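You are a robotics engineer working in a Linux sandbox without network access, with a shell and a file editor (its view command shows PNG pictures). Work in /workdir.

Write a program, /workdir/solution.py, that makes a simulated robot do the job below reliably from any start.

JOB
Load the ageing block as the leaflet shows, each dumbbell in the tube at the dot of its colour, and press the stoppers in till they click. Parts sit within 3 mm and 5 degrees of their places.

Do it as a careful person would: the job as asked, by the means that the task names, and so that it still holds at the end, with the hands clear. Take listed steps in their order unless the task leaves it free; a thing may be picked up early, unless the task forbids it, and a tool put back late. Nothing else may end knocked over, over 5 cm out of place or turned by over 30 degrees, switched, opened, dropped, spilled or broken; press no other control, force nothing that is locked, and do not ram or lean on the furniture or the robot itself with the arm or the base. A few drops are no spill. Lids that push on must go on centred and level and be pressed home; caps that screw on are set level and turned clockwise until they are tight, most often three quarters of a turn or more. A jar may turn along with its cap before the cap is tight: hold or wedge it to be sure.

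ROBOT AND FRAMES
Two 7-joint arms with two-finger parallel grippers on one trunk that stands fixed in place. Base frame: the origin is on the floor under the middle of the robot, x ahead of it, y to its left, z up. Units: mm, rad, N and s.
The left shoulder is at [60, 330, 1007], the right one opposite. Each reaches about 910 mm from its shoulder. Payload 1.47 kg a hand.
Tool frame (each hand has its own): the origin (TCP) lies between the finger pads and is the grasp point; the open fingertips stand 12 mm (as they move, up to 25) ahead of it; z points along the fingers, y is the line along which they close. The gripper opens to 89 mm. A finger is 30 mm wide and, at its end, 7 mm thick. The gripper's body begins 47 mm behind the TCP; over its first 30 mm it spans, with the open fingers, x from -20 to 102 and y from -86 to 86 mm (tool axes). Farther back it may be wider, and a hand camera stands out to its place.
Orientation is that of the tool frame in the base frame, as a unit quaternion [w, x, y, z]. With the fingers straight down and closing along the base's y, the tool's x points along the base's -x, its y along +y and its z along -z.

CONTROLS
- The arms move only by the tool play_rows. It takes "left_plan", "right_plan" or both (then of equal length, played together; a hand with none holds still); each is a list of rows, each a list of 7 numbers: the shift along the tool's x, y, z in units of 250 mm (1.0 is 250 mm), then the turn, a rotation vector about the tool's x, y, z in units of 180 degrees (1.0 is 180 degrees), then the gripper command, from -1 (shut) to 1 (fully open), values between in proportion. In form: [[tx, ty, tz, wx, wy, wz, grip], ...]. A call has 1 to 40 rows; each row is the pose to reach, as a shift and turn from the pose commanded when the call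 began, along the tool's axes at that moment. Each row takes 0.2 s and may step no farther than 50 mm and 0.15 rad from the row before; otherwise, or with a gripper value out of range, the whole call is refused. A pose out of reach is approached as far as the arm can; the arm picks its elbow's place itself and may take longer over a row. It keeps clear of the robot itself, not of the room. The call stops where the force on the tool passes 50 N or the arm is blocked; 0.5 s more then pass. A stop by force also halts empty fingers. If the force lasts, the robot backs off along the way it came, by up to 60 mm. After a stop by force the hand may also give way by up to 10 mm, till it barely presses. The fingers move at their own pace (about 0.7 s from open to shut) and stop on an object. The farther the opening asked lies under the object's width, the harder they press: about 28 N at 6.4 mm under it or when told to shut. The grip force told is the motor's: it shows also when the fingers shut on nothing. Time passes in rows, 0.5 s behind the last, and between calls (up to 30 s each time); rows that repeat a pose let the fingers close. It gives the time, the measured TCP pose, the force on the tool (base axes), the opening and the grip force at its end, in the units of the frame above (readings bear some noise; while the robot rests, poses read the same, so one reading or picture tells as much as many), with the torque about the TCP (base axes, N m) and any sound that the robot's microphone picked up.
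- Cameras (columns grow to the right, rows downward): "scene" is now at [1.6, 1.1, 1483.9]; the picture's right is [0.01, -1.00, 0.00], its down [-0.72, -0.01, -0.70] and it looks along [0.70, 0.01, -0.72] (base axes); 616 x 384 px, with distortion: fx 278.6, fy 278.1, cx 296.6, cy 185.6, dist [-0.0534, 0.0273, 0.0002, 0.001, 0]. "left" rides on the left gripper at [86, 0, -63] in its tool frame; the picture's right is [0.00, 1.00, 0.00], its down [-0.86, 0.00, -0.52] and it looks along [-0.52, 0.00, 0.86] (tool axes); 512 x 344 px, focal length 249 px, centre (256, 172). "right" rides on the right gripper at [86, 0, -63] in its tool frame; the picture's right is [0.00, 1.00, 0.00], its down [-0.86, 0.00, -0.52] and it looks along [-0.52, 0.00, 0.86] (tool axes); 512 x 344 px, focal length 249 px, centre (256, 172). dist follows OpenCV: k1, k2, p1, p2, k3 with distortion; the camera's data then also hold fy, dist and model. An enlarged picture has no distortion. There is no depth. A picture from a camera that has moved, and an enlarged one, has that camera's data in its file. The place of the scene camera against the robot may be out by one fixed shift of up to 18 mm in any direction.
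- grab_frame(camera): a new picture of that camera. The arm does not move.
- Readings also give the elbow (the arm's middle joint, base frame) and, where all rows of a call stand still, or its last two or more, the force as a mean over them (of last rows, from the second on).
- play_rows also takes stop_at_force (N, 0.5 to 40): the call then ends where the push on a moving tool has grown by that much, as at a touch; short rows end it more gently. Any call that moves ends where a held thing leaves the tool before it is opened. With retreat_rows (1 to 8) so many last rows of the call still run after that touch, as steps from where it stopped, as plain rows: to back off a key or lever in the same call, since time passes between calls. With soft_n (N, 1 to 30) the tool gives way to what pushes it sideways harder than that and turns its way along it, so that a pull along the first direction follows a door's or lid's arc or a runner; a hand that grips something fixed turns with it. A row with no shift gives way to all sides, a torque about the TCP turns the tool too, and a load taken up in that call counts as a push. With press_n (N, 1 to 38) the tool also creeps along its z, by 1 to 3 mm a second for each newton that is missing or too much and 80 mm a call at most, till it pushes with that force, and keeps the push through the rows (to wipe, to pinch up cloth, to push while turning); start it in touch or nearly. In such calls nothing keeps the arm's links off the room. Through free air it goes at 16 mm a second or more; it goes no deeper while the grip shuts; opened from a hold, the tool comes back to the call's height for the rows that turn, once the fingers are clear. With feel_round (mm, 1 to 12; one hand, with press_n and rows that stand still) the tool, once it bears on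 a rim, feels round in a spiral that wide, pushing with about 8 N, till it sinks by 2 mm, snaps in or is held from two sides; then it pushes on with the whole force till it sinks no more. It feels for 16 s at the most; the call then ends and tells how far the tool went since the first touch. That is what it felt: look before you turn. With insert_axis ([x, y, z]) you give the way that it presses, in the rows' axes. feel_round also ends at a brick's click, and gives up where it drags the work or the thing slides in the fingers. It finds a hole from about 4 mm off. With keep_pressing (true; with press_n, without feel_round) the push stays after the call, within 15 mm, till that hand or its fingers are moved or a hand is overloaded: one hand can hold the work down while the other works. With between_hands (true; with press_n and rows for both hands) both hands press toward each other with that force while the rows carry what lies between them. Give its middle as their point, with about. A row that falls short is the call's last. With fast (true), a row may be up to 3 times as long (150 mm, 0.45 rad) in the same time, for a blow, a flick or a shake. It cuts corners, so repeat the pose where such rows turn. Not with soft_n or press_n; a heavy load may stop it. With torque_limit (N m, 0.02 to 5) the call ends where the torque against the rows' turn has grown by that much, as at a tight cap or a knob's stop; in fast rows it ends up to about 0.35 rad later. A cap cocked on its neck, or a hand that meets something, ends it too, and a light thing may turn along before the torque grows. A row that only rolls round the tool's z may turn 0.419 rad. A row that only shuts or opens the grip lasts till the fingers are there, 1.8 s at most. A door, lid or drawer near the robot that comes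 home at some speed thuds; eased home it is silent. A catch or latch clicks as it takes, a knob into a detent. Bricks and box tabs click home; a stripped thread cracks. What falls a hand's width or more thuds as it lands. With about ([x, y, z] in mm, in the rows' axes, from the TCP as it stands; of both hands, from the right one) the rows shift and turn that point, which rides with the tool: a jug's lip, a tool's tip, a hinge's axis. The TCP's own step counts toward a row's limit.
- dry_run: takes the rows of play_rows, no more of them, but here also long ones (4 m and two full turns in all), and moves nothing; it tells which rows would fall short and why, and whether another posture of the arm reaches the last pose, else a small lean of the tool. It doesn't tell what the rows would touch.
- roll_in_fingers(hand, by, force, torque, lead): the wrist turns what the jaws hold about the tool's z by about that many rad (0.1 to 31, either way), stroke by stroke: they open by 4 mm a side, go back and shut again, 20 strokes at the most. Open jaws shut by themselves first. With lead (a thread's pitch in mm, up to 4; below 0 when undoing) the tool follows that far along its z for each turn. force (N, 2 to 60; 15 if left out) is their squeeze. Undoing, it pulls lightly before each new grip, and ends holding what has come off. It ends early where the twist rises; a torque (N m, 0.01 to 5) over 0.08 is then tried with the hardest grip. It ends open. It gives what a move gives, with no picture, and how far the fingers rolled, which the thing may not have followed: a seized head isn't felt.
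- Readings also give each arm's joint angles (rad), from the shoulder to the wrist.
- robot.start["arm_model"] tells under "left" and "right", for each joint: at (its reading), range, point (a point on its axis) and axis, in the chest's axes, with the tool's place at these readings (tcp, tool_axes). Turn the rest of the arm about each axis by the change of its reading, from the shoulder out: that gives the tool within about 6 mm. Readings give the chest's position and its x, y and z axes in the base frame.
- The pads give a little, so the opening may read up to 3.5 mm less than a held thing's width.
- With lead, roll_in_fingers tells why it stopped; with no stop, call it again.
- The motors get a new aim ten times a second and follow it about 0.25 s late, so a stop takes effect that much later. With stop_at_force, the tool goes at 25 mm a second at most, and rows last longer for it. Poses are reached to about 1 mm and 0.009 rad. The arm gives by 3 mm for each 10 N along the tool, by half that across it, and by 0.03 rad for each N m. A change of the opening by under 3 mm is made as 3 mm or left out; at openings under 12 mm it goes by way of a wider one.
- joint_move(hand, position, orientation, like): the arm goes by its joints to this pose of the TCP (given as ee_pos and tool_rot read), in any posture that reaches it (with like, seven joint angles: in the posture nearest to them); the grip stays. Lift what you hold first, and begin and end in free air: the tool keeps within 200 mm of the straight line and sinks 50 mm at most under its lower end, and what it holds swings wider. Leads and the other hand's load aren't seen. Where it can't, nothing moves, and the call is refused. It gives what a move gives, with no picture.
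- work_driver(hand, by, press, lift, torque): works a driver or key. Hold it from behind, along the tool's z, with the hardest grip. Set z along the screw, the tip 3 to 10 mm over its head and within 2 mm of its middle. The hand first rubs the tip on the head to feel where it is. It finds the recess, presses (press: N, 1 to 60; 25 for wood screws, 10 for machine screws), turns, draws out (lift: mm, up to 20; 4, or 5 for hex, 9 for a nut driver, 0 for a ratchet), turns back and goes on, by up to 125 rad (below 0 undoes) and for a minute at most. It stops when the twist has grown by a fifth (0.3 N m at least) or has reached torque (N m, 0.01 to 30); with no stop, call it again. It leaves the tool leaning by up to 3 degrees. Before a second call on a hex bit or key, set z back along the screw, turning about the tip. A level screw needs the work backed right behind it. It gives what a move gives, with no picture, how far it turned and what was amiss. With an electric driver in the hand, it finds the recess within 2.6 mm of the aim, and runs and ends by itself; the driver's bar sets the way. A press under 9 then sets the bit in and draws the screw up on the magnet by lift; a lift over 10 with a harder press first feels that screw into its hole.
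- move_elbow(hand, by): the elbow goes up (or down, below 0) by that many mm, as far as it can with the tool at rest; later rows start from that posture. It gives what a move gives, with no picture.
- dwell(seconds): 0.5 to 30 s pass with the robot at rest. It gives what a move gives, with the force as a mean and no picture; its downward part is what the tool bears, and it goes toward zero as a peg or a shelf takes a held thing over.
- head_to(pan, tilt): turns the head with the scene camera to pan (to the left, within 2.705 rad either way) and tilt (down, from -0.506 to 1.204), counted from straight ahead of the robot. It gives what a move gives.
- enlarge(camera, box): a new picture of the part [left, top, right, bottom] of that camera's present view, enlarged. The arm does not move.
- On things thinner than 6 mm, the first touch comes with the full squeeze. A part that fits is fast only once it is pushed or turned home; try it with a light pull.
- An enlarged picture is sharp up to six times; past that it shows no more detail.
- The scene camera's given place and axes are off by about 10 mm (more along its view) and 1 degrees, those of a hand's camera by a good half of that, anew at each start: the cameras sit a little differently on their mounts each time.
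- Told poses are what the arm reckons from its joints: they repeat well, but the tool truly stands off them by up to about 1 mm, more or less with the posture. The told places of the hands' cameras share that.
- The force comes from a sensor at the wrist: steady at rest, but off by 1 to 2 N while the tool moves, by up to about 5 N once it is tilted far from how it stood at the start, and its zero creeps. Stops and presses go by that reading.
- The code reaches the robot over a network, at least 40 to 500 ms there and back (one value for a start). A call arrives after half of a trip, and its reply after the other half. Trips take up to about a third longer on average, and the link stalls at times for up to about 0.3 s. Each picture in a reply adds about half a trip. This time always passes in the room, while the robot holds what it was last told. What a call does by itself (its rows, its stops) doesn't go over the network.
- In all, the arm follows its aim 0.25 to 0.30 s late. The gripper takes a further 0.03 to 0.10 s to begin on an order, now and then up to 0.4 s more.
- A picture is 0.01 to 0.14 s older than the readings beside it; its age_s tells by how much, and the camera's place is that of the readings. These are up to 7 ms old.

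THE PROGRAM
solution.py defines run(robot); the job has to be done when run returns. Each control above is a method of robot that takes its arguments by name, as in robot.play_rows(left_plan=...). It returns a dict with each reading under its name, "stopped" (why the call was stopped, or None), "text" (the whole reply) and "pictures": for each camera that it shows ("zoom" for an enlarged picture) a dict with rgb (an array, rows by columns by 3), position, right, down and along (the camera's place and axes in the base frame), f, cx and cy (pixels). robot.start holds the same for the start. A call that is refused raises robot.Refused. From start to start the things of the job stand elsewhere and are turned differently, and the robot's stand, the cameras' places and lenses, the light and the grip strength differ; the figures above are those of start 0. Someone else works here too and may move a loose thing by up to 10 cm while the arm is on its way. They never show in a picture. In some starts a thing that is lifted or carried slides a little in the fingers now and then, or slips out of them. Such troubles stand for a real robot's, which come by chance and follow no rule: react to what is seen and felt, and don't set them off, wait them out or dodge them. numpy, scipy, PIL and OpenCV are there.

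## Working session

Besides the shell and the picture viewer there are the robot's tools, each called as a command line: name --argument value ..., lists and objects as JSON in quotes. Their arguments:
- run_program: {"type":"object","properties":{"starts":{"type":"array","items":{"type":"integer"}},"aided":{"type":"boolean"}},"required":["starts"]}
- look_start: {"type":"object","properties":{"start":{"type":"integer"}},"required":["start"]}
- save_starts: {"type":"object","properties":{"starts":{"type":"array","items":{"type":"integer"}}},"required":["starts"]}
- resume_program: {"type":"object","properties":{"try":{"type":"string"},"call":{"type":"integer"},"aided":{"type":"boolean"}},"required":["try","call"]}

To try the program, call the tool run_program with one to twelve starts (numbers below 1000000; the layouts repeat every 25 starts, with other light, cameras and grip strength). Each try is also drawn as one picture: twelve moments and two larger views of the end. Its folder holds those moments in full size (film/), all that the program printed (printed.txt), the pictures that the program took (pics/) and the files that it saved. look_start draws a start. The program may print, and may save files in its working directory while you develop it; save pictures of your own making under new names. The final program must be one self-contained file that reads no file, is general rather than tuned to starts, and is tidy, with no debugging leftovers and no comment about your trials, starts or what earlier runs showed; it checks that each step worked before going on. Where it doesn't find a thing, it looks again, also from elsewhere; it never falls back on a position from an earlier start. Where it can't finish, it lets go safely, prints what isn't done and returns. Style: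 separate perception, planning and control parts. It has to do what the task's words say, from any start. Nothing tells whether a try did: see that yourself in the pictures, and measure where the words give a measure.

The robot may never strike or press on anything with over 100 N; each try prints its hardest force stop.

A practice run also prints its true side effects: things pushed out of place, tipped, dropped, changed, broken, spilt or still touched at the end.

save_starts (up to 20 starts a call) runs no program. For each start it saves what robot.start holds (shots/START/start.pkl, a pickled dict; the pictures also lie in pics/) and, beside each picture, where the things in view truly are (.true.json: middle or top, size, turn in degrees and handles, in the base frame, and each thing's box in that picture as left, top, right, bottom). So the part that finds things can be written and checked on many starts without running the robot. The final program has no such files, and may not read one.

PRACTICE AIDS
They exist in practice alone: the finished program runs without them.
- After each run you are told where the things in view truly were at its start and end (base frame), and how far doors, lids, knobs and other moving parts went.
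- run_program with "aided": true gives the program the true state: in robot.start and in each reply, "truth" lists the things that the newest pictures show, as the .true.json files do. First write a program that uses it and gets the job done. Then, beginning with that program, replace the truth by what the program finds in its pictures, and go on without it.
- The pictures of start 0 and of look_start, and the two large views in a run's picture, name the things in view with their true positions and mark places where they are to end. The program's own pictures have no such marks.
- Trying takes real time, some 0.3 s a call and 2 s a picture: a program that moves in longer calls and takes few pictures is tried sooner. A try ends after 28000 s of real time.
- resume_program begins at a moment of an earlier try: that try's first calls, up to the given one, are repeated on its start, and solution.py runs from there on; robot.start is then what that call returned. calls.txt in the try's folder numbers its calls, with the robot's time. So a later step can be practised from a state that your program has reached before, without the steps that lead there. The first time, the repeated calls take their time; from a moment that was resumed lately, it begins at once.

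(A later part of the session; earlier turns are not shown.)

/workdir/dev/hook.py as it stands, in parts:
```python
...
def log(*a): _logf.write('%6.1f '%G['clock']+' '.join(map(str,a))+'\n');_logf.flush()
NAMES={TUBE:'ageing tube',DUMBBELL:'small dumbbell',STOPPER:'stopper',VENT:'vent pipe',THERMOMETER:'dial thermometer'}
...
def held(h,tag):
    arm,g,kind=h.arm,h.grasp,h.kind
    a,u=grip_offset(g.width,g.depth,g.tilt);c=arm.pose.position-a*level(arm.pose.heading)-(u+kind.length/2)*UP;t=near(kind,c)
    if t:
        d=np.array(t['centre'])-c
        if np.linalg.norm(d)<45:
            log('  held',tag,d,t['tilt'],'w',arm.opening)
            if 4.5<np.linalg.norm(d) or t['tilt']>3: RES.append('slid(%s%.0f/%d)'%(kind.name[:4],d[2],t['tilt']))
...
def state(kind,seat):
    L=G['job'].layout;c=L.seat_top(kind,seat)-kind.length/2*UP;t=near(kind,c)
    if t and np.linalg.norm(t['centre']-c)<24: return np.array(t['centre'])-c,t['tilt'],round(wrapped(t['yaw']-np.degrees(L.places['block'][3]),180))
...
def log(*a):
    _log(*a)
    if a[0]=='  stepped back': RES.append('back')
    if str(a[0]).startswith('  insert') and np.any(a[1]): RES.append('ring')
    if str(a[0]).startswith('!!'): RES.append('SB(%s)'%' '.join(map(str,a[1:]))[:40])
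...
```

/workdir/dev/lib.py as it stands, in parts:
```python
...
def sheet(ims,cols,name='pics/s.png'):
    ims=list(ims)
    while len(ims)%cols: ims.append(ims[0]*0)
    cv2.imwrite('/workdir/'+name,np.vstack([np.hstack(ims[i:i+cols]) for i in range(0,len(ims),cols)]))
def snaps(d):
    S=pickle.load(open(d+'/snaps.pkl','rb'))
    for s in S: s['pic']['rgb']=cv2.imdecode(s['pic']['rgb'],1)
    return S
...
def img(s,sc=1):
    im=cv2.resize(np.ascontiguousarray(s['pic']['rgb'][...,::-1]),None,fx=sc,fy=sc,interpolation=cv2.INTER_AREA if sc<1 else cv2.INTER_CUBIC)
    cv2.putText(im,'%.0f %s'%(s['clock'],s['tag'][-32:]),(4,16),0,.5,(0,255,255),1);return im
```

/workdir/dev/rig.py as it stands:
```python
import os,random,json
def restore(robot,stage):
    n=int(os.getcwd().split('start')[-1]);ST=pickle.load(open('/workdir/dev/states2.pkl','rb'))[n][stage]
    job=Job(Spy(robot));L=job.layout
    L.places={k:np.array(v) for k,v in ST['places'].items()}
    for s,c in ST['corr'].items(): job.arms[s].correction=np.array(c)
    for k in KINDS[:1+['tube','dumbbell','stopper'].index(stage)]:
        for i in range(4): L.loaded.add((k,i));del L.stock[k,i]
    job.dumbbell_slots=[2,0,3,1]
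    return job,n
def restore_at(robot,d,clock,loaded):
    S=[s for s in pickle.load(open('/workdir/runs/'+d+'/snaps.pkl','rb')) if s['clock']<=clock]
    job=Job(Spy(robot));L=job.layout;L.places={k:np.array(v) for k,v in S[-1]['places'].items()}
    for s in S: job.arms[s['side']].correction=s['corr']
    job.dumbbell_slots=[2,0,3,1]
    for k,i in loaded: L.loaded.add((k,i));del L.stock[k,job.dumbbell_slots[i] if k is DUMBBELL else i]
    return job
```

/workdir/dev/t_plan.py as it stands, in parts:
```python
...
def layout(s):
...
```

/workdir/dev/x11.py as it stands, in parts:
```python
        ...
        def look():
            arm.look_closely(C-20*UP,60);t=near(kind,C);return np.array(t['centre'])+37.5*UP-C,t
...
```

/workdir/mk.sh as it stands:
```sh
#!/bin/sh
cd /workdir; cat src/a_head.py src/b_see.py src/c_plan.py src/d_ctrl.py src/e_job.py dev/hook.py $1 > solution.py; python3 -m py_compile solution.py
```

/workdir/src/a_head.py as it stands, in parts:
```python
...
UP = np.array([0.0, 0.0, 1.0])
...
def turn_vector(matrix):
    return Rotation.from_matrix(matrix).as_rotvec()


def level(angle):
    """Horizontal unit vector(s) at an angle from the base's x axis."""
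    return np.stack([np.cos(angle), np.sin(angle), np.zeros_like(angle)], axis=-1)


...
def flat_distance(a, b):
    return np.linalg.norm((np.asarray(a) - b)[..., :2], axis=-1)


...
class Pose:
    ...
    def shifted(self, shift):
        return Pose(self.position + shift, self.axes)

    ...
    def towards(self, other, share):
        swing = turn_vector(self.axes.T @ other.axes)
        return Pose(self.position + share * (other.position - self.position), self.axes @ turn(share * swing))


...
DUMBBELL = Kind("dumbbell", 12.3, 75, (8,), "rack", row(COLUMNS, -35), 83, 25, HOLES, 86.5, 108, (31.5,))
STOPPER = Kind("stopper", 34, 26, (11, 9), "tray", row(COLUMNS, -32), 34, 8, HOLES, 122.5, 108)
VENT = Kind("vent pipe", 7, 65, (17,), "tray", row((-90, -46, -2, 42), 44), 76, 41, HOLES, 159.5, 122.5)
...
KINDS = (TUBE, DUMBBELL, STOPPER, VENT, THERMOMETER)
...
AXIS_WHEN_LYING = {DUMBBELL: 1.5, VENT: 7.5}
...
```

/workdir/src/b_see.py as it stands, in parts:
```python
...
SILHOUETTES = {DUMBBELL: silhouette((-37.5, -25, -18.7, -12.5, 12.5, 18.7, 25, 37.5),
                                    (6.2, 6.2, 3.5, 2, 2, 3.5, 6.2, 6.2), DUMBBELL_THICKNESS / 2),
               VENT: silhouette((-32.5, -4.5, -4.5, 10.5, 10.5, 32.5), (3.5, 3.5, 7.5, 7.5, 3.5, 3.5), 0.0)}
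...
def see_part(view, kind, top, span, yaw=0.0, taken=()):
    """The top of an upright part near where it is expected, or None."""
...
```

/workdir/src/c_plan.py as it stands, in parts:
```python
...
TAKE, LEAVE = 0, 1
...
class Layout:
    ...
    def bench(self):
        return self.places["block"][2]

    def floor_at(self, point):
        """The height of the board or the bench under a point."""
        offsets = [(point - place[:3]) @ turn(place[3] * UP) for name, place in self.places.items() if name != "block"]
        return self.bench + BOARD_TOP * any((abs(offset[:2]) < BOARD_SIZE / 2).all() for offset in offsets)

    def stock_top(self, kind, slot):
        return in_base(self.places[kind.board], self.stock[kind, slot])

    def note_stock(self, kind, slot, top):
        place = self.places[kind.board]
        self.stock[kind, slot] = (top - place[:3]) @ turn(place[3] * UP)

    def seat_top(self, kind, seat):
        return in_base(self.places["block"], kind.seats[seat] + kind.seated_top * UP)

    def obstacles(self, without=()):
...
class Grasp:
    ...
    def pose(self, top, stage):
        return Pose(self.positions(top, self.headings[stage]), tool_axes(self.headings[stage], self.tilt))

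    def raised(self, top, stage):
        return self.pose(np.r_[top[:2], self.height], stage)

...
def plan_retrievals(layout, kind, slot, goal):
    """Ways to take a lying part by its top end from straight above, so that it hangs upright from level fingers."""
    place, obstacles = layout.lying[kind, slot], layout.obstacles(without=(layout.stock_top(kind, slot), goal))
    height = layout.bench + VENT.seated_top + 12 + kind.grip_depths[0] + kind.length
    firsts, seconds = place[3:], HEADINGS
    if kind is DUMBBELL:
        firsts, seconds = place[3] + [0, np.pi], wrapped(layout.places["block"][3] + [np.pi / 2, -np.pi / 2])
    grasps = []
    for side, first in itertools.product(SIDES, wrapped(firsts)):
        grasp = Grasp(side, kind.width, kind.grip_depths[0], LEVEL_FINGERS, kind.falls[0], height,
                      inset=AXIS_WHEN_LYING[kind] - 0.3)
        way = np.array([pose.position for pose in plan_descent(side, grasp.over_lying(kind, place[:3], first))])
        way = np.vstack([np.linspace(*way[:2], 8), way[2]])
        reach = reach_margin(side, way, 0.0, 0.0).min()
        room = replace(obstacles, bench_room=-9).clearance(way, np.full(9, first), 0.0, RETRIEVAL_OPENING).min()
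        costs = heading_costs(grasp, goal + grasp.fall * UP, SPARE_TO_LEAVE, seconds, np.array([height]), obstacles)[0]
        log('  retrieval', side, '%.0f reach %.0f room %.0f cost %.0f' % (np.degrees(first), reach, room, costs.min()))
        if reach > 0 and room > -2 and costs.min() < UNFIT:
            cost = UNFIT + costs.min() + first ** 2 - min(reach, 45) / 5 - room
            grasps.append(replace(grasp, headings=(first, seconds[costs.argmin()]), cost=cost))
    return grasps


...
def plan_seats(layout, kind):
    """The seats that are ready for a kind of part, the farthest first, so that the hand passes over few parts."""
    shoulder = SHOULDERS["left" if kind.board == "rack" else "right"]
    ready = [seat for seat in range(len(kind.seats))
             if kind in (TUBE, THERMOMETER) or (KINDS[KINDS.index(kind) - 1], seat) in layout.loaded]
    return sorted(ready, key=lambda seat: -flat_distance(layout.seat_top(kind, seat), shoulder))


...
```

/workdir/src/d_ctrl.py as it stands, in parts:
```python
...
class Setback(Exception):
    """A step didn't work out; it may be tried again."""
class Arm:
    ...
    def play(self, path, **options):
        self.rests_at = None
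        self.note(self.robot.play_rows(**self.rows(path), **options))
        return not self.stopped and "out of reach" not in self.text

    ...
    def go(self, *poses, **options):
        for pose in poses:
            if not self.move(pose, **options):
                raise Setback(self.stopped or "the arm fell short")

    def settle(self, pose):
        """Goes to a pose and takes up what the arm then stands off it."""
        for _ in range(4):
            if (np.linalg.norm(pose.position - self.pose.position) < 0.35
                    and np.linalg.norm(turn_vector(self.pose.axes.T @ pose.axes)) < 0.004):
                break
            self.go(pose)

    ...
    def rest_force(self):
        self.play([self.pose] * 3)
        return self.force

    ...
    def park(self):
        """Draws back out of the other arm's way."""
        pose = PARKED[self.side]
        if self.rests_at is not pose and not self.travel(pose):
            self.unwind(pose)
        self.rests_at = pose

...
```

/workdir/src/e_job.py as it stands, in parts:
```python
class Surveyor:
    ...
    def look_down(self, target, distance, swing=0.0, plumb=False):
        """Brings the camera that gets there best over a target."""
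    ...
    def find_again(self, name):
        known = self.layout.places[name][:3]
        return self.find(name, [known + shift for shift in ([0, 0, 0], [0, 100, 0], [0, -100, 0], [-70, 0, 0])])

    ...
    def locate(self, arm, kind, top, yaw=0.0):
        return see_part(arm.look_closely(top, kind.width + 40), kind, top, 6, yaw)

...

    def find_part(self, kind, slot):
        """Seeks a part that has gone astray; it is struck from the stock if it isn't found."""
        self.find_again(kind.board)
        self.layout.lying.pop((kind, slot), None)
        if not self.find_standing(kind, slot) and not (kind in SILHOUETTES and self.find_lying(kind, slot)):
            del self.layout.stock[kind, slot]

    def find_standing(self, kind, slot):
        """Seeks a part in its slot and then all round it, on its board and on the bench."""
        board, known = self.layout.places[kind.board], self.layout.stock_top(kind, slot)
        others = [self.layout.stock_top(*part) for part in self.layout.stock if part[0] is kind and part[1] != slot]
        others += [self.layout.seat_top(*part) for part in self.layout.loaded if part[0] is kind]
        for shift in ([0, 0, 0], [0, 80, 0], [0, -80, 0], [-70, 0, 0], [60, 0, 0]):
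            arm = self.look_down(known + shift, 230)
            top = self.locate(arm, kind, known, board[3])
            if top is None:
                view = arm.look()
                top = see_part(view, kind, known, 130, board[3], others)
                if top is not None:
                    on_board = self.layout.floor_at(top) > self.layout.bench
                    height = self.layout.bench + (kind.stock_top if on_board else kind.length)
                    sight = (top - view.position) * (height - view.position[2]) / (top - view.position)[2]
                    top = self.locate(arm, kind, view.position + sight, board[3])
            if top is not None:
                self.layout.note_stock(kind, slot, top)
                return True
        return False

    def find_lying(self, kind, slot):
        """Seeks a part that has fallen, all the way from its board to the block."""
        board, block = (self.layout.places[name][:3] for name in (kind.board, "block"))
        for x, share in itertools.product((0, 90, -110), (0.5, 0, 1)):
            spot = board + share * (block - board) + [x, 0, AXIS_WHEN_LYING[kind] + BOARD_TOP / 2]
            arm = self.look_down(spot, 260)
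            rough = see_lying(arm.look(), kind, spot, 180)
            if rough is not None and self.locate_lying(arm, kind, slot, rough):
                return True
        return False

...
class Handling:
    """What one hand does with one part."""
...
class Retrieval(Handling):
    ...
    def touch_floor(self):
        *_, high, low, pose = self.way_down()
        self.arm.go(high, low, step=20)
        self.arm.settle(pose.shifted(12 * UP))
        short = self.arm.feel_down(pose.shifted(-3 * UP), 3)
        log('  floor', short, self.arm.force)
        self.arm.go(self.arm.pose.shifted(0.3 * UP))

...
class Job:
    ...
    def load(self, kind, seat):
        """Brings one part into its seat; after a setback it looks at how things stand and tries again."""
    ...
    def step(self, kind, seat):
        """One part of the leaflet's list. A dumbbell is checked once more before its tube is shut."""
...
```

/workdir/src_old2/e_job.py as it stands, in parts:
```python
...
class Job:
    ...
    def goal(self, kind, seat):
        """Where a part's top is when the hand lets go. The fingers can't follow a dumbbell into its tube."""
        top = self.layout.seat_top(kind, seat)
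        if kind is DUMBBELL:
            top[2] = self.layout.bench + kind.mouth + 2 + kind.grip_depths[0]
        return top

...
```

resume_program --try "038_start12" --call 833 --aided true

```text
start 12: the program ran to its end; ended at 1373 s after 102 calls; force stops 0; side effects: none; picture: runs/081_start12/film.png
truly, at the start (base frame, mm): ageing block middle [686.0, 62.0, 855.0], turned -116.0 degrees; ageing tube middle [725.0, 408.0, 888.0], turned -101.0 degrees; small dumbbell middle [627.0, 317.0, 875.0], turned -101.0 degrees; vent pipe middle [745.0, -168.0, 873.0], turned -88.0 degrees; ageing tube middle [714.0, 355.0, 888.0], turned -101.0 degrees; small dumbbell middle [647.0, 423.0, 875.0], turned -101.0 degrees; vent pipe middle [747.0, -212.0, 873.0], turned -88.0 degrees; ageing tube middle [704.0, 302.0, 888.0], turned -101.0 degrees; small dumbbell middle [616.0, 264.0, 875.0], turned -101.0 degrees; vent pipe middle [748.0, -256.0, 873.0], turned -88.0 degrees; ageing tube middle [694.0, 249.0, 888.0], turned -101.0 degrees; small dumbbell middle [637.0, 370.0, 875.0], turned -101.0 degrees; vent pipe middle [750.0, -300.0, 873.0], turned -88.0 degrees; dial thermometer middle [752.0, -345.0, 875.0], turned -88.0 degrees; stopper middle [670.0, -180.0, 851.0], turned -88.0 degrees; stopper middle [672.0, -234.0, 851.0], turned -88.0 degrees
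truly, at the end (base frame, mm): ageing block middle [686.0, 62.0, 855.0], turned -116.0 degrees; ageing tube middle [671.0, 12.0, 888.0], turned -126.0 degrees; vent pipe middle [736.0, 147.0, 956.0], turned -74.0 degrees; ageing tube middle [692.0, 57.0, 888.0], turned -116.0 degrees; vent pipe middle [714.0, 103.0, 956.0], turned -75.0 degrees; ageing tube middle [714.0, 102.0, 888.0], turned -116.0 degrees; small dumbbell middle [691.0, 54.0, 879.0], turned -117.0 degrees; vent pipe middle [692.0, 58.0, 956.0], turned 74.0 degrees; ageing tube middle [736.0, 147.0, 888.0], turned -105.0 degrees; vent pipe middle [750.0, -300.0, 873.0], turned -88.0 degrees; dial thermometer middle [752.0, -345.0, 875.0], turned -88.0 degrees; stopper middle [736.0, 147.0, 939.0], turned -65.0 degrees; stopper middle [714.0, 102.0, 939.0], turned -88.0 degrees; stopper middle [692.0, 57.0, 939.0], turned -78.0 degrees; stopper middle [671.0, 12.0, 939.0], turned -59.0 degrees; parts board middle [666.0, 337.0, 845.0], turned -101.0 degrees
back back slid(vent-0/0)
```

```bash
cd /workdir && cut -c1-190 runs/081_start12/log.txt | grep -v "locate vent" | head -40
```

```text
1236.7   see tray [ 703.03 -259.2   830.23    4.75] 0.92 0.75 [-0.03  0.63]
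1272.2   lying vent pipe [728.38 -99.05 841.73   2.77] 0.96 1.00
1272.2   lying vent pipe [728.85 -98.84 837.73   2.74] 0.92 0.56
1272.2 lying dict_values([array([728.85, -98.84, 837.73,   2.74])])
1287.4   track block [ 0.97  1.12  0.   -0.  ] 0.95/0.95 0.82
1287.4   locate stopper [ 0.39 -0.2   0.  ] 1.16 1.00
1287.4   mouth [ 0.39 -0.2   0.  ]
1287.4   retrieval left 157 reach -46 room 3 cost 0
1287.4   retrieval right 157 reach 14 room 3 cost 0
1287.4 vent pipe 0 right t90 h157>30 c102 w7 z1084 f0
1301.0   way True [-1.847, 0.663, 2.265, 1.719, -0.517, 1.848, -2.353]
1305.4   lying vent pipe [729.12 -99.51 837.73   2.74] 0.69 0.53
1318.4   floor 2.173933818352225 [-0.3 -0.5  0.6]
1320.4      gripped dumbbell [670.0, 12.0, 879.0] 0 -117.0
1320.4      gripped tube [671.0, 12.0, 888.0] 0 -126.0
1328.4      up dumbbell [670.0, 12.0, 879.0] 0 -117.0
1328.4      up tube [671.0, 12.0, 888.0] 0 -126.0
1339.3   track block [-0.63 -2.48  0.   -0.  ] 0.21/0.21 0.22
1342.1   stepped back
1342.1   track block [-0.47 -2.29  0.   -0.  ] 0.20/0.23 0.27
1343.8   stepped back
1343.8   track block [ 0.05 -1.84  0.   -0.  ] 0.36/0.36 0.50
1348.1   held insert [-5.34 -2.98 -0.3 ] 0 w 6.8
1363.9   insert [0. 0. 0.] 0.5 [-0.8  0.5 -0.8]
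1368.2   placed vent pipe 2 (array([ 0.78, -0.43, -1.23]), 0, 10)
```

```bash
cd /workdir && cat > dev/x18.py <<'EOF'
# dev: let each part of a kind go somewhere on its way, once, and see the recovery
STAGE=os.environ.get('STAGE') or open('/workdir/dev/stage.txt').read().split()[0]
SEED=int(open('/workdir/dev/stage.txt').read().split()[1])
_bring=Handling.bring;DROPPED=set()
def bring(h,top,stage,mouth):
    key=(h.kind,G.get('seat'))
    if h.kind is G['kind'] and key not in DROPPED and stage==LEAVE:
        DROPPED.add(key);share=G['rng'].uniform(.1,.8);goal=h.grasp.raised(top,stage);p=h.arm.pose
        n=max(int(np.linalg.norm(goal.position-p.position)*share/30),1)
        h.arm.go(p.towards(goal,share*(n-1)/n),step=30);h.arm.grip=h.grasp.width+15
        h.arm.play([p.towards(goal,min(share*(n+k)/n,1)) for k in range(2)]);h.arm.rest_force();h.arm.rest_force()
        log('DROP',h.kind.name,'%.2f'%share,h.arm.pose.position)
        T=h.arm.robot.grab_frame(camera='scene') if 0 else h.arm.robot._r.grab_frame(camera='scene')
        log('TRUE',[(t['centre'],t['tilt'],t['yaw']) for t in T['truth'] if t['name']==NAMES[h.kind] and t['tilt']>8])
        raise Setback('let go')
    return _bring(h,top,stage,mouth)
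Handling.bring=bring
def run(robot):
    try:
        job,n=restore(robot,STAGE);L=job.layout;kind=G['kind']={'tube':DUMBBELL,'dumbbell':STOPPER,'stopper':VENT}[STAGE];G['rng']=random.Random(n+SEED)
        for seat in plan_seats(L,kind):
            G['seat']=seat
            try: job.step(kind,seat);RES.append('OK%s'%(state(kind,seat),))
            except Setback as why: RES.append('GAVEUP');log('GAVEUP',why)
        for a in job.arms.values(): a.park()
    except Exception as e: log(traceback.format_exc());print('EXC',repr(e)[:80])
    pickle.dump(G['snaps'],open('snaps.pkl','wb'));log(*RES)
import builtins
def print(*a): 
    if 'EXC' in a: builtins.print(*a)
EOF
sed -i "s/c=arm.pose.position-a\*level(arm.pose.heading)/c=arm.pose.position-(a+g.inset)*level(arm.pose.heading)/" dev/hook.py
echo "tube 0" > dev/stage.txt; ./mk.sh "dev/rig.py dev/x18.py"
cat > dev/dl.sh <<'EOF'
grep -E "DROP|TRUE \[|retrieval|floor|SETBACK|GAVEUP|t90|held|looked|placed|OK|dry run|way False|STOPPED|SHORT|Error|foot|insert" $1/log.txt | grep -v "SETBACK.*let go\|STOPPED.*left the tool" | grep -v "retrieval.*reach -[0-9][0-9]" | sed 's/array//g' | cut -c1-${2:-150}
EOF
```

```text
(no output)
```

resume_program --try "060_start126" --call 225 --aided true

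```text
start 126: the program ran to its end; ended at 666 s after 206 calls; force stops 0; side effects: ta blue is still touched; picture: runs/082_start126/film.png
truly, at the start (base frame, mm): ageing block middle [658.0, 159.0, 855.0], turned 161.0 degrees; ageing tube middle [651.0, 483.0, 888.0], turned -90.0 degrees; small dumbbell middle [571.0, 375.0, 875.0], turned -90.0 degrees; vent pipe middle [680.0, -67.0, 873.0], turned -70.0 degrees; ageing tube middle [650.0, 429.0, 888.0], turned -90.0 degrees; small dumbbell middle [572.0, 483.0, 875.0], turned -90.0 degrees; vent pipe middle [695.0, -108.0, 873.0], turned -70.0 degrees; ageing tube middle [650.0, 375.0, 888.0], turned -90.0 degrees; small dumbbell middle [571.0, 321.0, 875.0], turned -90.0 degrees; vent pipe middle [710.0, -149.0, 873.0], turned -70.0 degrees; ageing tube middle [650.0, 321.0, 888.0], turned -90.0 degrees; small dumbbell middle [571.0, 429.0, 875.0], turned -90.0 degrees; vent pipe middle [725.0, -191.0, 873.0], turned -70.0 degrees; dial thermometer middle [740.0, -233.0, 875.0], turned -70.0 degrees; stopper middle [612.0, -101.0, 851.0], turned -70.0 degrees; stopper middle [630.0, -152.0, 851.0], turned -70.0 degrees
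truly, at the end (base frame, mm): ageing block middle [658.0, 159.0, 855.0], turned 161.0 degrees; ageing tube middle [606.0, 168.0, 888.0], turned -111.0 degrees; small dumbbell middle [686.0, 279.0, 831.0], turned 122.0 degrees; vent pipe middle [680.0, -67.0, 873.0], turned -70.0 degrees; ageing tube middle [653.0, 152.0, 888.0], turned -105.0 degrees; small dumbbell middle [627.0, 336.0, 995.0], turned -136.0 degrees; vent pipe middle [695.0, -108.0, 873.0], turned -70.0 degrees; ageing tube middle [701.0, 135.0, 888.0], turned -105.0 degrees; small dumbbell middle [571.0, 321.0, 875.0], turned -90.0 degrees; vent pipe middle [710.0, -149.0, 873.0], turned -70.0 degrees; ageing tube middle [748.0, 118.0, 888.0], turned -105.0 degrees; small dumbbell middle [571.0, 429.0, 875.0], turned -90.0 degrees; vent pipe middle [725.0, -191.0, 873.0], turned -70.0 degrees; dial thermometer middle [740.0, -233.0, 875.0], turned -70.0 degrees; stopper middle [612.0, -101.0, 851.0], turned -70.0 degrees; stopper middle [630.0, -152.0, 851.0], turned -70.0 degrees
EXC Refused('row 1 steps farther than a row can; nothing moved')
```

```bash
cd /workdir && sh dev/dl.sh runs/082_start126 | head -70
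```

```text
 443.6 DROP dumbbell 0.50 [ 677.2  219.7 1053. ]
 443.6 TRUE [([686.0, 279.0, 831.0], 90, 122.0)]
 461.4   looked 0 None TRUE None
 495.3 !! SETBACK dumbbell 0 it isn't where it was
 512.9   looked 0 None TRUE None
 546.4 !! SETBACK dumbbell 0 it isn't where it was
 564.8   looked 0 None TRUE None
 600.0 !! SETBACK dumbbell 0 it isn't where it was
 618.8   looked 0 None TRUE None
 636.9 GAVEUP all attempts failed
    try: job.step(kind,seat);RES.append('OK%s'%(state(kind,seat),))
 665.7 heard SB(dumbbell 0 let go) SB(dumbbell 0 it isn't where it was) SB(dumbbell 0 it isn't where it was) SB(dumbbell 0 it isn't where it was) GAVE
```

```bash
cd /workdir && sed -n '/DROP/,/495.3/p' runs/082_start126/log.txt | cut -c1-150 | head -24; python3 - <<'EOF'
exec(open('dev/lib.py').read())
S=[s for s in snaps('runs/082_start126') if 465<s['clock']<496]
print([(s['clock'],s['tag'][-20:]) for s in S])
sheet([cv2.resize(img(s),(512,344),interpolation=cv2.INTER_AREA) for s in S[:6]],3)
EOF
```

```text
 443.6 DROP dumbbell 0.50 [ 677.2  219.7 1053. ]
 443.6 TRUE [([686.0, 279.0, 831.0], 90, 122.0)]
 443.6 !! SETBACK dumbbell 0 let go
 448.3   see block [658.07 156.99 829.62   2.81] 1.16 0.98 [0.11 0.09]
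 454.7   track block [0.11 0.17 0.   0.  ] 0.89/0.89 0.71
 454.7   dumbbell [ 0.06 -0.01 -0.05] [-4.72  3.64  0.  ] 55.25 0.35 [-5.02  4.24  0.  ]
 461.4   track block [ 0.16  0.18  0.   -0.  ] 0.80/0.80 0.65
 461.4   dumbbell [ 0.07 -0.01 -0.05] [-6.75  3.2   0.  ] 60.0 0.37 [-6.75  3.8   0.  ]
 461.4   looked 0 None TRUE None
 467.9   see rack [606.46 399.33 829.62   4.7 ] 0.90 0.88 [-0.01  0.77]
 473.7   locate dumbbell [ 0.78 -1.66  0.  ] 0.95 0.84
 473.7   locate dumbbell [-68.21 -90.32   0.  ] 0.86 0.92
 479.4   locate dumbbell [0.54 1.11 0.  ] 0.11 0.22
 479.4   locate dumbbell [  0.56 -28.54   0.  ] 0.82 0.98
 479.4   locate dumbbell [0.03 1.24 0.  ] 0.95 0.88
 479.4   mouth None
 479.4 dumbbell 2 left t40 h-90>-19 c16 w3.0 z1033 f31.5
 489.2   track rack [0.2  0.04 0.   0.  ] 0.87/0.87 0.68
 493.0   locate dumbbell [-6.08 -0.66  0.  ] 0.45 0.44
 495.3 !! SETBACK dumbbell 0 it isn't where it was
[(467.9, ':dumb/find_part/find'), (473.7, 'umb/find_part/locate'), (473.7, '/load:dumb/find_part'), (479.4, 'umb/find_part/locate'), (479.4, '/load:dumb/find_part'), (479.4, 'umb/find_part/locate'), (489.2, 'dumb/approach/follow'), (493.0, 'oad:dumb/pick/locate')]
```

View /workdir/pics/s.png

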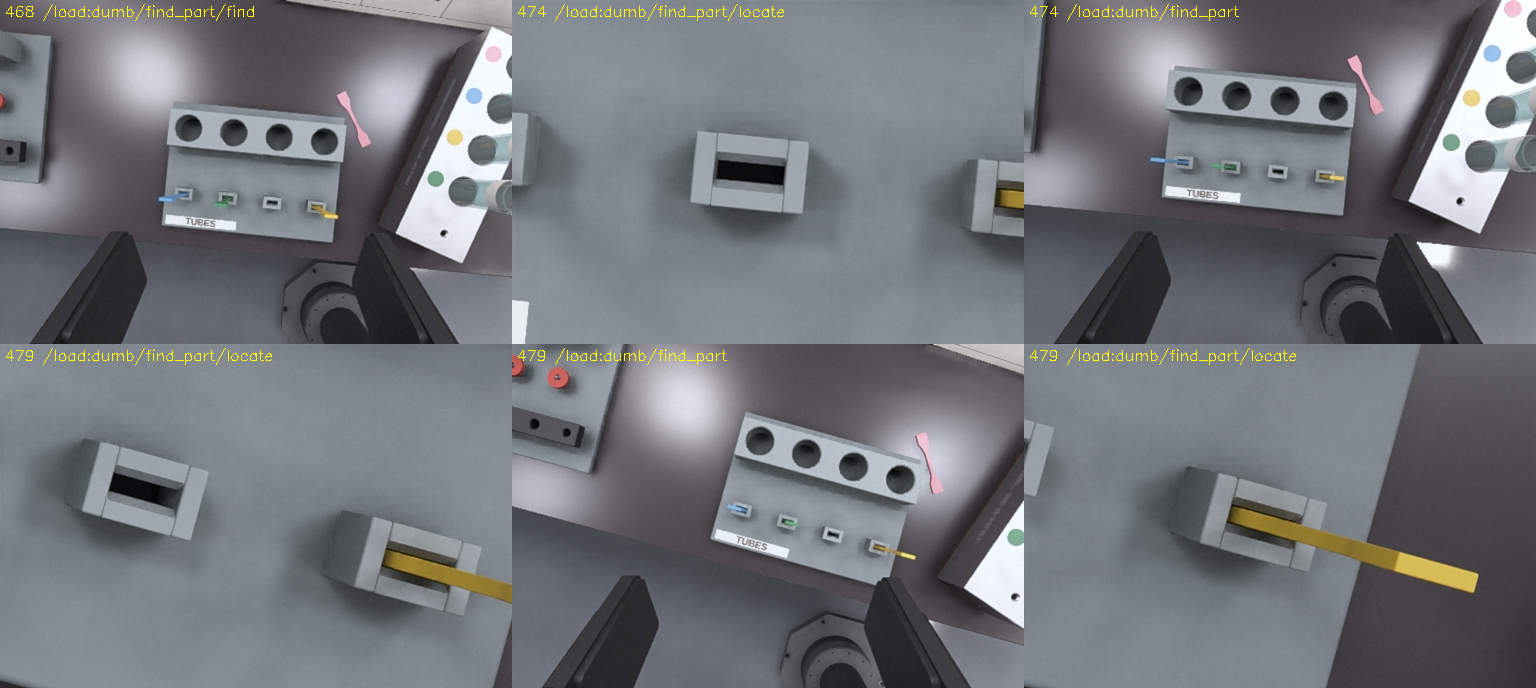

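```bash
cd /workdir && python3 - <<'EOF'
E='src/e_job.py';s=open(E).read()
a=s.index('    def find_part(self');b=s.index('    def find_lying(self')
s=s[:a]+'''    def find_part(self, kind, slot):
        """Seeks a part in its slot, then lying or standing elsewhere. One that isn't found is struck from the stock."""
        self.find_again(kind.board)
        self.layout.lying.pop((kind, slot), None)
        known = self.layout.stock_top(kind, slot)
        if (self.locate(self.look_down(known, 230), kind, known, self.layout.places[kind.board][3]) is None
                and not (kind in SILHOUETTES and self.find_lying(kind, slot)) and not self.find_standing(kind, slot)):
            del self.layout.stock[kind, slot]

    def find_standing(self, kind, slot):
        """Seeks a part that has been set down all round its slot, on its board and on the bench."""
        yaw, known = self.layout.places[kind.board][3], self.layout.stock_top(kind, slot)
        others = [self.layout.stock_top(*part) for part in self.layout.stock if part[0] is kind and part[1] != slot]
        others += [self.layout.seat_top(*part) for part in self.layout.loaded if part[0] is kind]
        for shift in ([0, 0, 0], [0, 80, 0], [0, -80, 0], [-70, 0, 0], [60, 0, 0]):
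            arm = self.look_down(known + shift, 230)
            view = arm.look()
            top = see_part(view, kind, known, 130, yaw, others)
            if top is not None:
                on_board = self.layout.floor_at(top) > self.layout.bench
                height = self.layout.bench + (kind.stock_top if on_board else kind.length)
                sight = (top - view.position) * (height - view.position[2]) / (top - view.position)[2]
                top = self.locate(arm, kind, view.position + sight, yaw)
            if top is not None:
                self.layout.note_stock(kind, slot, top)
                return True
        return False

'''+s[b:]
s=s.replace('''        if (self.locate(self.look_down(known, 230), kind, known, self.layout.places[kind.board][3]) is None
                and not (kind in SILHOUETTES and self.find_lying(kind, slot)) and not self.find_standing(kind, slot)):
            del''','''        top = self.locate(self.look_down(known, 230), kind, known, self.layout.places[kind.board][3])
        if top is not None:
            self.layout.note_stock(kind, slot, top)
        elif not (kind in SILHOUETTES and self.find_lying(kind, slot) or self.find_standing(kind, slot)):
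            del''')
open(E,'w').write(s)
s=open('dev/x18.py').read()
s=s.replace("""        n=max(int(np.linalg.norm(goal.position-p.position)*share/30),1)
        h.arm.go(p.towards(goal,share*(n-1)/n),step=30);h.arm.grip=h.grasp.width+15
        h.arm.play([p.towards(goal,min(share*(n+k)/n,1)) for k in range(2)]);""","""        n=int(max(np.linalg.norm(goal.position-p.position)/30,np.linalg.norm(turn_vector(p.axes.T@goal.axes))/.13))+1
        h.arm.go(p.towards(goal,max(share-1/n,0)),step=30);h.arm.grip=h.grasp.width+15
        h.arm.play([p.towards(goal,min(max(share-1/n,0)+(k+1)/n,1)) for k in range(2)]);""")
open('dev/x18.py','w').write(s)
EOF
./mk.sh "dev/rig.py dev/x18.py"
```

```text
(no output)
```

resume_program --try "060_start126" --call 225 --aided true

```text
start 126: the program ran to its end; ended at 729 s after 251 calls; force stops 0; side effects: none; picture: runs/083_start126/film.png
truly, at the start (base frame, mm): ageing block middle [658.0, 159.0, 855.0], turned 161.0 degrees; ageing tube middle [651.0, 483.0, 888.0], turned -90.0 degrees; small dumbbell middle [571.0, 375.0, 875.0], turned -90.0 degrees; vent pipe middle [680.0, -67.0, 873.0], turned -70.0 degrees; ageing tube middle [650.0, 429.0, 888.0], turned -90.0 degrees; small dumbbell middle [572.0, 483.0, 875.0], turned -90.0 degrees; vent pipe middle [695.0, -108.0, 873.0], turned -70.0 degrees; ageing tube middle [650.0, 375.0, 888.0], turned -90.0 degrees; small dumbbell middle [571.0, 321.0, 875.0], turned -90.0 degrees; vent pipe middle [710.0, -149.0, 873.0], turned -70.0 degrees; ageing tube middle [650.0, 321.0, 888.0], turned -90.0 degrees; small dumbbell middle [571.0, 429.0, 875.0], turned -90.0 degrees; vent pipe middle [725.0, -191.0, 873.0], turned -70.0 degrees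; dial thermometer middle [740.0, -233.0, 875.0], turned -70.0 degrees; stopper middle [612.0, -101.0, 851.0], turned -70.0 degrees; stopper middle [630.0, -152.0, 851.0], turned -70.0 degrees
truly, at the end (base frame, mm): ageing block middle [658.0, 159.0, 855.0], turned 161.0 degrees; ageing tube middle [606.0, 168.0, 888.0], turned -111.0 degrees; small dumbbell middle [689.0, 274.0, 831.0], turned 114.0 degrees; vent pipe middle [680.0, -67.0, 873.0], turned -70.0 degrees; ageing tube middle [653.0, 152.0, 888.0], turned -105.0 degrees; small dumbbell middle [667.0, 281.0, 833.0], turned 92.0 degrees; vent pipe middle [695.0, -108.0, 873.0], turned -70.0 degrees; ageing tube middle [701.0, 135.0, 888.0], turned -105.0 degrees; small dumbbell middle [621.0, 310.0, 839.0], turned 12.0 degrees; vent pipe middle [710.0, -149.0, 873.0], turned -70.0 degrees; ageing tube middle [748.0, 118.0, 888.0], turned -105.0 degrees; small dumbbell middle [566.0, 340.0, 839.0], turned -115.0 degrees; vent pipe middle [725.0, -191.0, 873.0], turned -70.0 degrees; dial thermometer middle [740.0, -233.0, 875.0], turned -70.0 degrees; stopper middle [612.0, -101.0, 851.0], turned -70.0 degrees; stopper middle [630.0, -152.0, 851.0], turned -70.0 degrees
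```

```bash
cd /workdir && sh dev/dl.sh runs/083_start126 | grep -v "None TRUE None" | head -70
```

```text
 439.1 DROP dumbbell 0.50 [ 675.3  221.2 1053.2]
 439.1 TRUE [([689.0, 275.0, 831.0], 90, 115.0)]
 474.1   retrieval left 25 reach 15 room -12 cost 374
 474.1   retrieval left -155 reach 68 room -10 cost 374
 474.1 !! SETBACK dumbbell 0 there is none within reach
 481.0   retrieval left 25 reach 15 room -12 cost 373
 481.0   retrieval left -155 reach 68 room -10 cost 373
 481.0 !! SETBACK dumbbell 0 there is none within reach
 484.6   retrieval left 25 reach 15 room -12 cost 374
 484.6   retrieval left -155 reach 68 room -10 cost 374
 484.6 !! SETBACK dumbbell 0 there is none within reach
 488.1 GAVEUP all attempts failed
 515.0 DROP dumbbell 0.50 [ 644.8  283.4 1053.8]
 515.0 TRUE [([689.0, 274.0, 831.0], 90, 114.0), ([667.0, 281.0, 833.0], 88, 92.0)]
 549.9   retrieval left 2 reach 15 room 9 cost 174
 549.9   retrieval left -178 reach 92 room -9 cost 174
 549.9 !! SETBACK dumbbell 1 there is none within reach
 557.0   retrieval left 2 reach 15 room 9 cost 172
 557.0   retrieval left -178 reach 92 room -9 cost 172
 557.0 !! SETBACK dumbbell 1 there is none within reach
 560.5   retrieval left 2 reach 15 room 9 cost 173
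 560.5   retrieval left -178 reach 92 room -9 cost 173
 560.5 !! SETBACK dumbbell 1 there is none within reach
 564.3 GAVEUP all attempts failed
 595.9 DROP dumbbell 0.42 [ 613.5  230.8 1053.7]
 595.9 TRUE [([689.0, 274.0, 831.0], 90, 114.0), ([667.0, 281.0, 833.0], 88, 92.0), ([621.0, 310.0, 839.0], 90, 12.0)]
 630.0   retrieval left 102 reach 100 room -11 cost 2
 630.0   retrieval left -78 reach 81 room -10 cost 2
 630.0 !! SETBACK dumbbell 2 there is none within reach
 637.0   retrieval left 102 reach 100 room -11 cost 2
 637.0   retrieval left -78 reach 81 room -10 cost 2
 637.0 !! SETBACK dumbbell 2 there is none within reach
 640.7   retrieval left 102 reach 100 room -11 cost 2
 640.7   retrieval left -78 reach 81 room -10 cost 2
 640.7 !! SETBACK dumbbell 2 there is none within reach
 644.5 GAVEUP all attempts failed
 675.9 DROP dumbbell 0.55 [ 594.2  257.8 1053.6]
 675.9 TRUE [([689.0, 274.0, 831.0], 90, 114.0), ([667.0, 281.0, 833.0], 88, 92.0), ([621.0, 310.0, 839.0], 90, 12.0), ([566.0, 340.0, 839.0], 90, -11
 711.6   retrieval left 102 reach 100 room -11 cost 2
 711.6   retrieval left -78 reach 81 room -5 cost 2
 711.6 !! SETBACK dumbbell 3 there is none within reach
 718.4   retrieval left 102 reach 100 room -11 cost 2
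 718.4   retrieval left -78 reach 81 room -4 cost 2
 718.4 !! SETBACK dumbbell 3 there is none within reach
 722.1   retrieval left 102 reach 100 room -11 cost 2
 722.1   retrieval left -78 reach 81 room -4 cost 2
 722.1 !! SETBACK dumbbell 3 there is none within reach
 725.7 GAVEUP all attempts failed
 729.1 heard SB(dumbbell 0 let go) SB(dumbbell 0 there is none within reach) SB(dumbbell 0 there is none within reach) SB(dumbbell 0 there is none wit
```

```bash
cd /workdir && python3 - <<'EOF'
import pickle
L=pickle.load(open('dev/layouts.pkl','rb'));print(type(L),len(L));print(list(L.items())[0] if isinstance(L,dict) else L[0])
EOF
cat dev/t_plan.py | head -20
```

```text
<class 'dict'> 12
(0, {'ageing block': [{'name': 'ageing block', 'centre': [656.0, 165.0, 855.0], 'size': [250.0, 80.0, 50.0], 'yaw': -18.0, 'tilt': 0, 'foot_top_z': [830.0, 880.0]}], 'ageing tube': [{'name': 'ageing tube', 'centre': [717.0, 454.0, 888.0], 'size': [30.0, 30.0, 100.0], 'yaw': -95.0, 'tilt': 0, 'foot_top_z': [838.0, 938.0]}, {'name': 'ageing tube', 'centre': [713.0, 401.0, 888.0], 'size': [30.0, 30.0, 100.0], 'yaw': -95.0, 'tilt': 0, 'foot_top_z': [838.0, 938.0]}, {'name': 'ageing tube', 'centre': [708.0, 347.0, 888.0], 'size': [30.0, 30.0, 100.0], 'yaw': -95.0, 'tilt': 0, 'foot_top_z': [838.0, 938.0]}, {'name': 'ageing tube', 'centre': [703.0, 293.0, 888.0], 'size': [30.0, 30.0, 100.0], 'yaw': -95.0, 'tilt': 0, 'foot_top_z': [838.0, 938.0]}], 'small dumbbell': [{'name': 'small dumbbell', 'centre': [629.0, 354.0, 875.0], 'size': [12.0, 3.0, 75.0], 'yaw': -95.0, 'tilt': 0, 'foot_top_z': [838.0, 913.0]}, {'name': 'small dumbbell', 'centre': [639.0, 461.0, 875.0], 'size': [12.0, 3.0, 75.0], 'yaw': -95.0, 'tilt': 0, 'foot_top_z': [838.0, 913.0]}, {'name': 'small dumbbell', 'centre': [625.0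, 300.0, 875.0], 'size': [12.0, 3.0, 75.0], 'yaw': -95.0, 'tilt': 0, 'foot_top_z': [838.0, 913.0]}, {'name': 'small dumbbell', 'centre': [634.0, 407.0, 875.0], 'size': [12.0, 3.0, 75.0], 'yaw': -95.0, 'tilt': 0, 'foot_top_z': [838.0, 913.0]}], 'vent pipe': [{'name': 'vent pipe', 'centre': [657.0, -41.0, 873.0], 'size': [15.0, 15.0, 65.0], 'yaw': -78.0, 'tilt': 0, 'foot_top_z': [841.0, 906.0]}, {'name': 'vent pipe', 'centre': [667.0, -84.0, 873.0], 'size': [15.0, 15.0, 65.0], 'yaw': -78.0, 'tilt': 0, 'foot_top_z': [841.0, 906.0]}, {'name': 'vent pipe', 'centre': [676.0, -127.0, 873.0], 'size': [15.0, 15.0, 65.0], 'yaw': -78.0, 'tilt': 0, 'foot_top_z': [841.0, 906.0]}, {'name': 'vent pipe', 'centre': [685.0, -170.0, 873.0], 'size': [15.0, 15.0, 65.0], 'yaw': -78.0, 'tilt': 0, 'foot_top_z': [841.0, 906.0]}], 'dial thermometer': [{'name': 'dial thermometer', 'centre': [695.0, -214.0, 875.0], 'size': [36.0, 36.0, 73.0], 'yaw': -78.0, 'tilt': 2, 'foot_top_z': [837.0, 912.0]}], 'stopper': [{'name': 'stopper', 'centre': [585.0, -66.0, 851.0], 'size': [34.0, 34.0, 26.0], 'yaw': -78.0, 'tilt': 0, 'foot_top_z': [838.0, 864.0]}, {'name': 'stopper', 'centre': [596.0, -119.0, 851.0], 'size': [34.0, 34.0, 26.0], 'yaw': -78.0, 'tilt': 0, 'foot_top_z': [838.0, 864.0]}]})
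exec(open('dev/lib.py').read())
L=pickle.load(open('/workdir/dev/layouts.pkl','rb'))
def layout(s):
    if s<12:
        by=L[s];b=by['ageing block'][0];B=np.array([*b['centre'][:2],830.]);yaw=np.radians(b['yaw'])
        T=np.array([t['centre'] for t in by['ageing tube']]).mean(0);ty=np.radians(by['ageing tube'][0]['yaw'])
        V=np.array([t['centre'] for t in by['vent pipe']]).mean(0);vy=np.radians(by['vent pipe'][0]['yaw']);V=V+24*level(vy)
    else:
        r=np.random.default_rng(s);B=np.array([r.uniform(600,690),r.uniform(-70,170),830.]);yaw=r.uniform(-np.pi,np.pi)
        T=np.array([r.uniform(640,745),B[1]+r.uniform(250,325),0]);ty=np.radians(r.uniform(-115,-65))
        V=np.array([r.uniform(650,750),B[1]-r.uniform(250,320),0]);vy=np.radians(r.uniform(-115,-65))
    f=lambda c,a:np.r_[(c-44*level(a+np.pi/2))[:2],830,a]
    return Layout({'block':np.r_[B,yaw],'rack':f(T,ty),'tray':f(V,vy)})
for s in eval(sys.argv[1]):
    l=layout(s);out=[];t0=time.time()
    for k in KINDS:
        sh=SHOULDERS['left' if k.board=='rack' else 'right']
        for j in sorted(range(len(k.seats)),key=lambda j:-flat_distance(l.seat_top(k,j),sh)):
            best=None;goal=l.seat_top(k,j)
            if k is DUMBBELL: goal[2]=948
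```

```bash
cd /workdir && cat > dev/t_ret.py <<'EOF'
exec(open('dev/t_plan.py').read().split('for s in eval')[0])
import collections
REC=[]
def log(*a): REC.append(a)
r=np.random.default_rng(0)
for kind in (DUMBBELL,VENT):
    C=collections.Counter();rooms=[]
    for s in range(12):
        l=layout(s)
        for k in KINDS[:KINDS.index(kind)]:
            for i in range(4): l.loaded.add((k,i));del l.stock[k,i]
        for seat in plan_seats(l,kind):
            slot=[2,0,3,1][seat] if kind is DUMBBELL else min([i for k,i in l.stock if k is VENT])
            for _ in range(8):
                while 1:
                    p=l.stock_top(kind,slot)+r.uniform(0,1)*(l.seat_top(kind,seat)-l.stock_top(kind,slot))+r.normal(0,35,3);yaw=r.uniform(-3.14,3.14)
                    pts=p+np.outer([-37,0,37],level(yaw));o=l.obstacles(without=(l.stock_top(kind,slot),))
                    if min((flat_distance(pts,c[:3])-c[3]).min() for c in o.columns)>3: break
                p[2]=l.floor_at(p)+AXIS_WHEN_LYING[kind];l.lying[kind,slot]=np.r_[p,yaw];REC.clear()
                g=plan_retrievals(l,kind,slot,l.seat_top(kind,seat))
                V=[list(map(float,a[2].split()[2::2])) for a in REC]
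                C['n']+=1;C['ok']+=bool(g);C['reach']+=any(v[0]>0 for v in V);C['leave']+=any(v[0]>0 and v[2]<100 for v in V);C['room']+=any(v[0]>0 and v[1]>-2 for v in V)
                C['room-8']+=any(v[0]>0 and v[1]>-8 for v in V);C['room-14']+=any(v[0]>0 and v[1]>-14 for v in V)
            l.loaded.add((kind,seat));del l.stock[kind,slot]
    print(kind.name,{k:round(v/C['n'],2) for k,v in C.items()})
EOF
python3 dev/t_ret.py
```

```text
dumbbell {'n': 1.0, 'ok': 0.56, 'reach': 0.99, 'leave': 0.78, 'room': 0.67, 'room-8': 0.9, 'room-14': 0.96}
vent pipe {'n': 1.0, 'ok': 0.35, 'reach': 0.79, 'leave': 0.79, 'room': 0.35, 'room-8': 0.44, 'room-14': 0.54}
```

```bash
cd /workdir && python3 - <<'EOF'
def sub(f, old, new):
    s=open(f).read(); assert s.count(old)==1,(f,old,s.count(old)); open(f,'w').write(s.replace(old,new))
A,B,C,D,E=['src/'+n+'.py' for n in ('a_head','b_see','c_plan','d_ctrl','e_job')]
sub(C,'room > -2 and','room > -4 and')
sub(E,'''        self.arm.go(high, low, step=20)
        self.arm.settle(pose.shifted(12 * UP))
''','''        self.arm.go(high)
        self.arm.go(low, pose.shifted(12 * UP), step=5, stop_at_force=5)
        self.arm.settle(pose.shifted(12 * UP))
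''')
EOF
./mk.sh "dev/rig.py dev/x18.py"; python3 - <<'EOF'
import pickle,numpy as np
S=pickle.load(open('/workdir/dev/states2.pkl','rb'))
for n in S: print(n,{k:np.round([*v[:2],np.degrees(v[3])]).tolist() for k,v in S[n]['tube']['places'].items()})
EOF
```

```text
126 {'block': [658.0, 157.0, 161.0], 'tray': [670.0, -168.0, 290.0], 'rack': [607.0, 399.0, 270.0]}
127 {'block': [601.0, 51.0, 332.0], 'tray': [657.0, -210.0, 268.0], 'rack': [627.0, 331.0, 276.0]}
128 {'block': [660.0, 47.0, 158.0], 'tray': [696.0, -188.0, 273.0], 'rack': [645.0, 336.0, 265.0]}
129 {'block': [663.0, -53.0, 302.0], 'tray': [626.0, -353.0, 285.0], 'rack': [677.0, 266.0, 251.0]}
130 {'block': [677.0, 43.0, 275.0], 'tray': [676.0, -248.0, 295.0], 'rack': [610.0, 350.0, 275.0]}
131 {'block': [651.0, 24.0, 200.0], 'tray': [647.0, -225.0, 250.0], 'rack': [642.0, 337.0, 274.0]}
132 {'block': [628.0, 96.0, 255.0], 'tray': [614.0, -206.0, 263.0], 'rack': [695.0, 414.0, 282.0]}
133 {'block': [669.0, 140.0, 126.0], 'tray': [655.0, -132.0, 249.0], 'rack': [641.0, 449.0, 282.0]}
```

resume_program --try "060_start130" --call 220 --aided true

```text
start 130: the program ran to its end; ended at 1720 s after 924 calls; force stops 0; side effects: none; picture: runs/084_start130/film.png
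truly, at the start (base frame, mm): ageing block middle [677.0, 44.0, 855.0], turned -85.0 degrees; ageing tube middle [647.0, 435.0, 888.0], turned -85.0 degrees; small dumbbell middle [578.0, 321.0, 875.0], turned -85.0 degrees; vent pipe middle [679.0, -146.0, 873.0], turned -65.0 degrees; ageing tube middle [651.0, 382.0, 888.0], turned -85.0 degrees; small dumbbell middle [568.0, 428.0, 875.0], turned -85.0 degrees; vent pipe middle [697.0, -186.0, 873.0], turned -65.0 degrees; ageing tube middle [656.0, 328.0, 888.0], turned -85.0 degrees; small dumbbell middle [583.0, 267.0, 875.0], turned -85.0 degrees; vent pipe middle [716.0, -226.0, 873.0], turned -65.0 degrees; ageing tube middle [661.0, 274.0, 888.0], turned -85.0 degrees; small dumbbell middle [573.0, 374.0, 875.0], turned -85.0 degrees; vent pipe middle [734.0, -266.0, 873.0], turned -65.0 degrees; dial thermometer middle [753.0, -307.0, 875.0], turned -65.0 degrees; stopper middle [613.0, -187.0, 851.0], turned -65.0 degrees; stopper middle [636.0, -236.0, 851.0], turned -65.0 degrees
truly, at the end (base frame, mm): ageing block middle [677.0, 44.0, 855.0], turned -85.0 degrees; ageing tube middle [690.0, -8.0, 888.0], turned -110.0 degrees; small dumbbell middle [643.0, 193.0, 861.0], turned -53.0 degrees; vent pipe middle [679.0, -146.0, 873.0], turned -65.0 degrees; ageing tube middle [681.0, 92.0, 888.0], turned -149.0 degrees; small dumbbell middle [632.0, 207.0, 836.0], turned 4.0 degrees; vent pipe middle [697.0, -186.0, 873.0], turned -65.0 degrees; ageing tube middle [676.0, 142.0, 888.0], turned -130.0 degrees; vent pipe middle [716.0, -226.0, 873.0], turned -65.0 degrees; ageing tube middle [685.0, 43.0, 888.0], turned -110.0 degrees; small dumbbell middle [616.0, 280.0, 844.0], turned -4.0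 degrees; vent pipe middle [734.0, -266.0, 873.0], turned -65.0 degrees; dial thermometer middle [753.0, -307.0, 875.0], turned -65.0 degrees; stopper middle [613.0, -187.0, 851.0], turned -65.0 degrees; stopper middle [636.0, -236.0, 851.0], turned -65.0 degrees; stopper middle [659.0, -285.0, 851.0], turned -65.0 degrees
truly, parts that move: third island drawer slides from 0 (shut) to 360 (open) mm: 0 at the start, 0 to 0 on the way, 0 at the end
```

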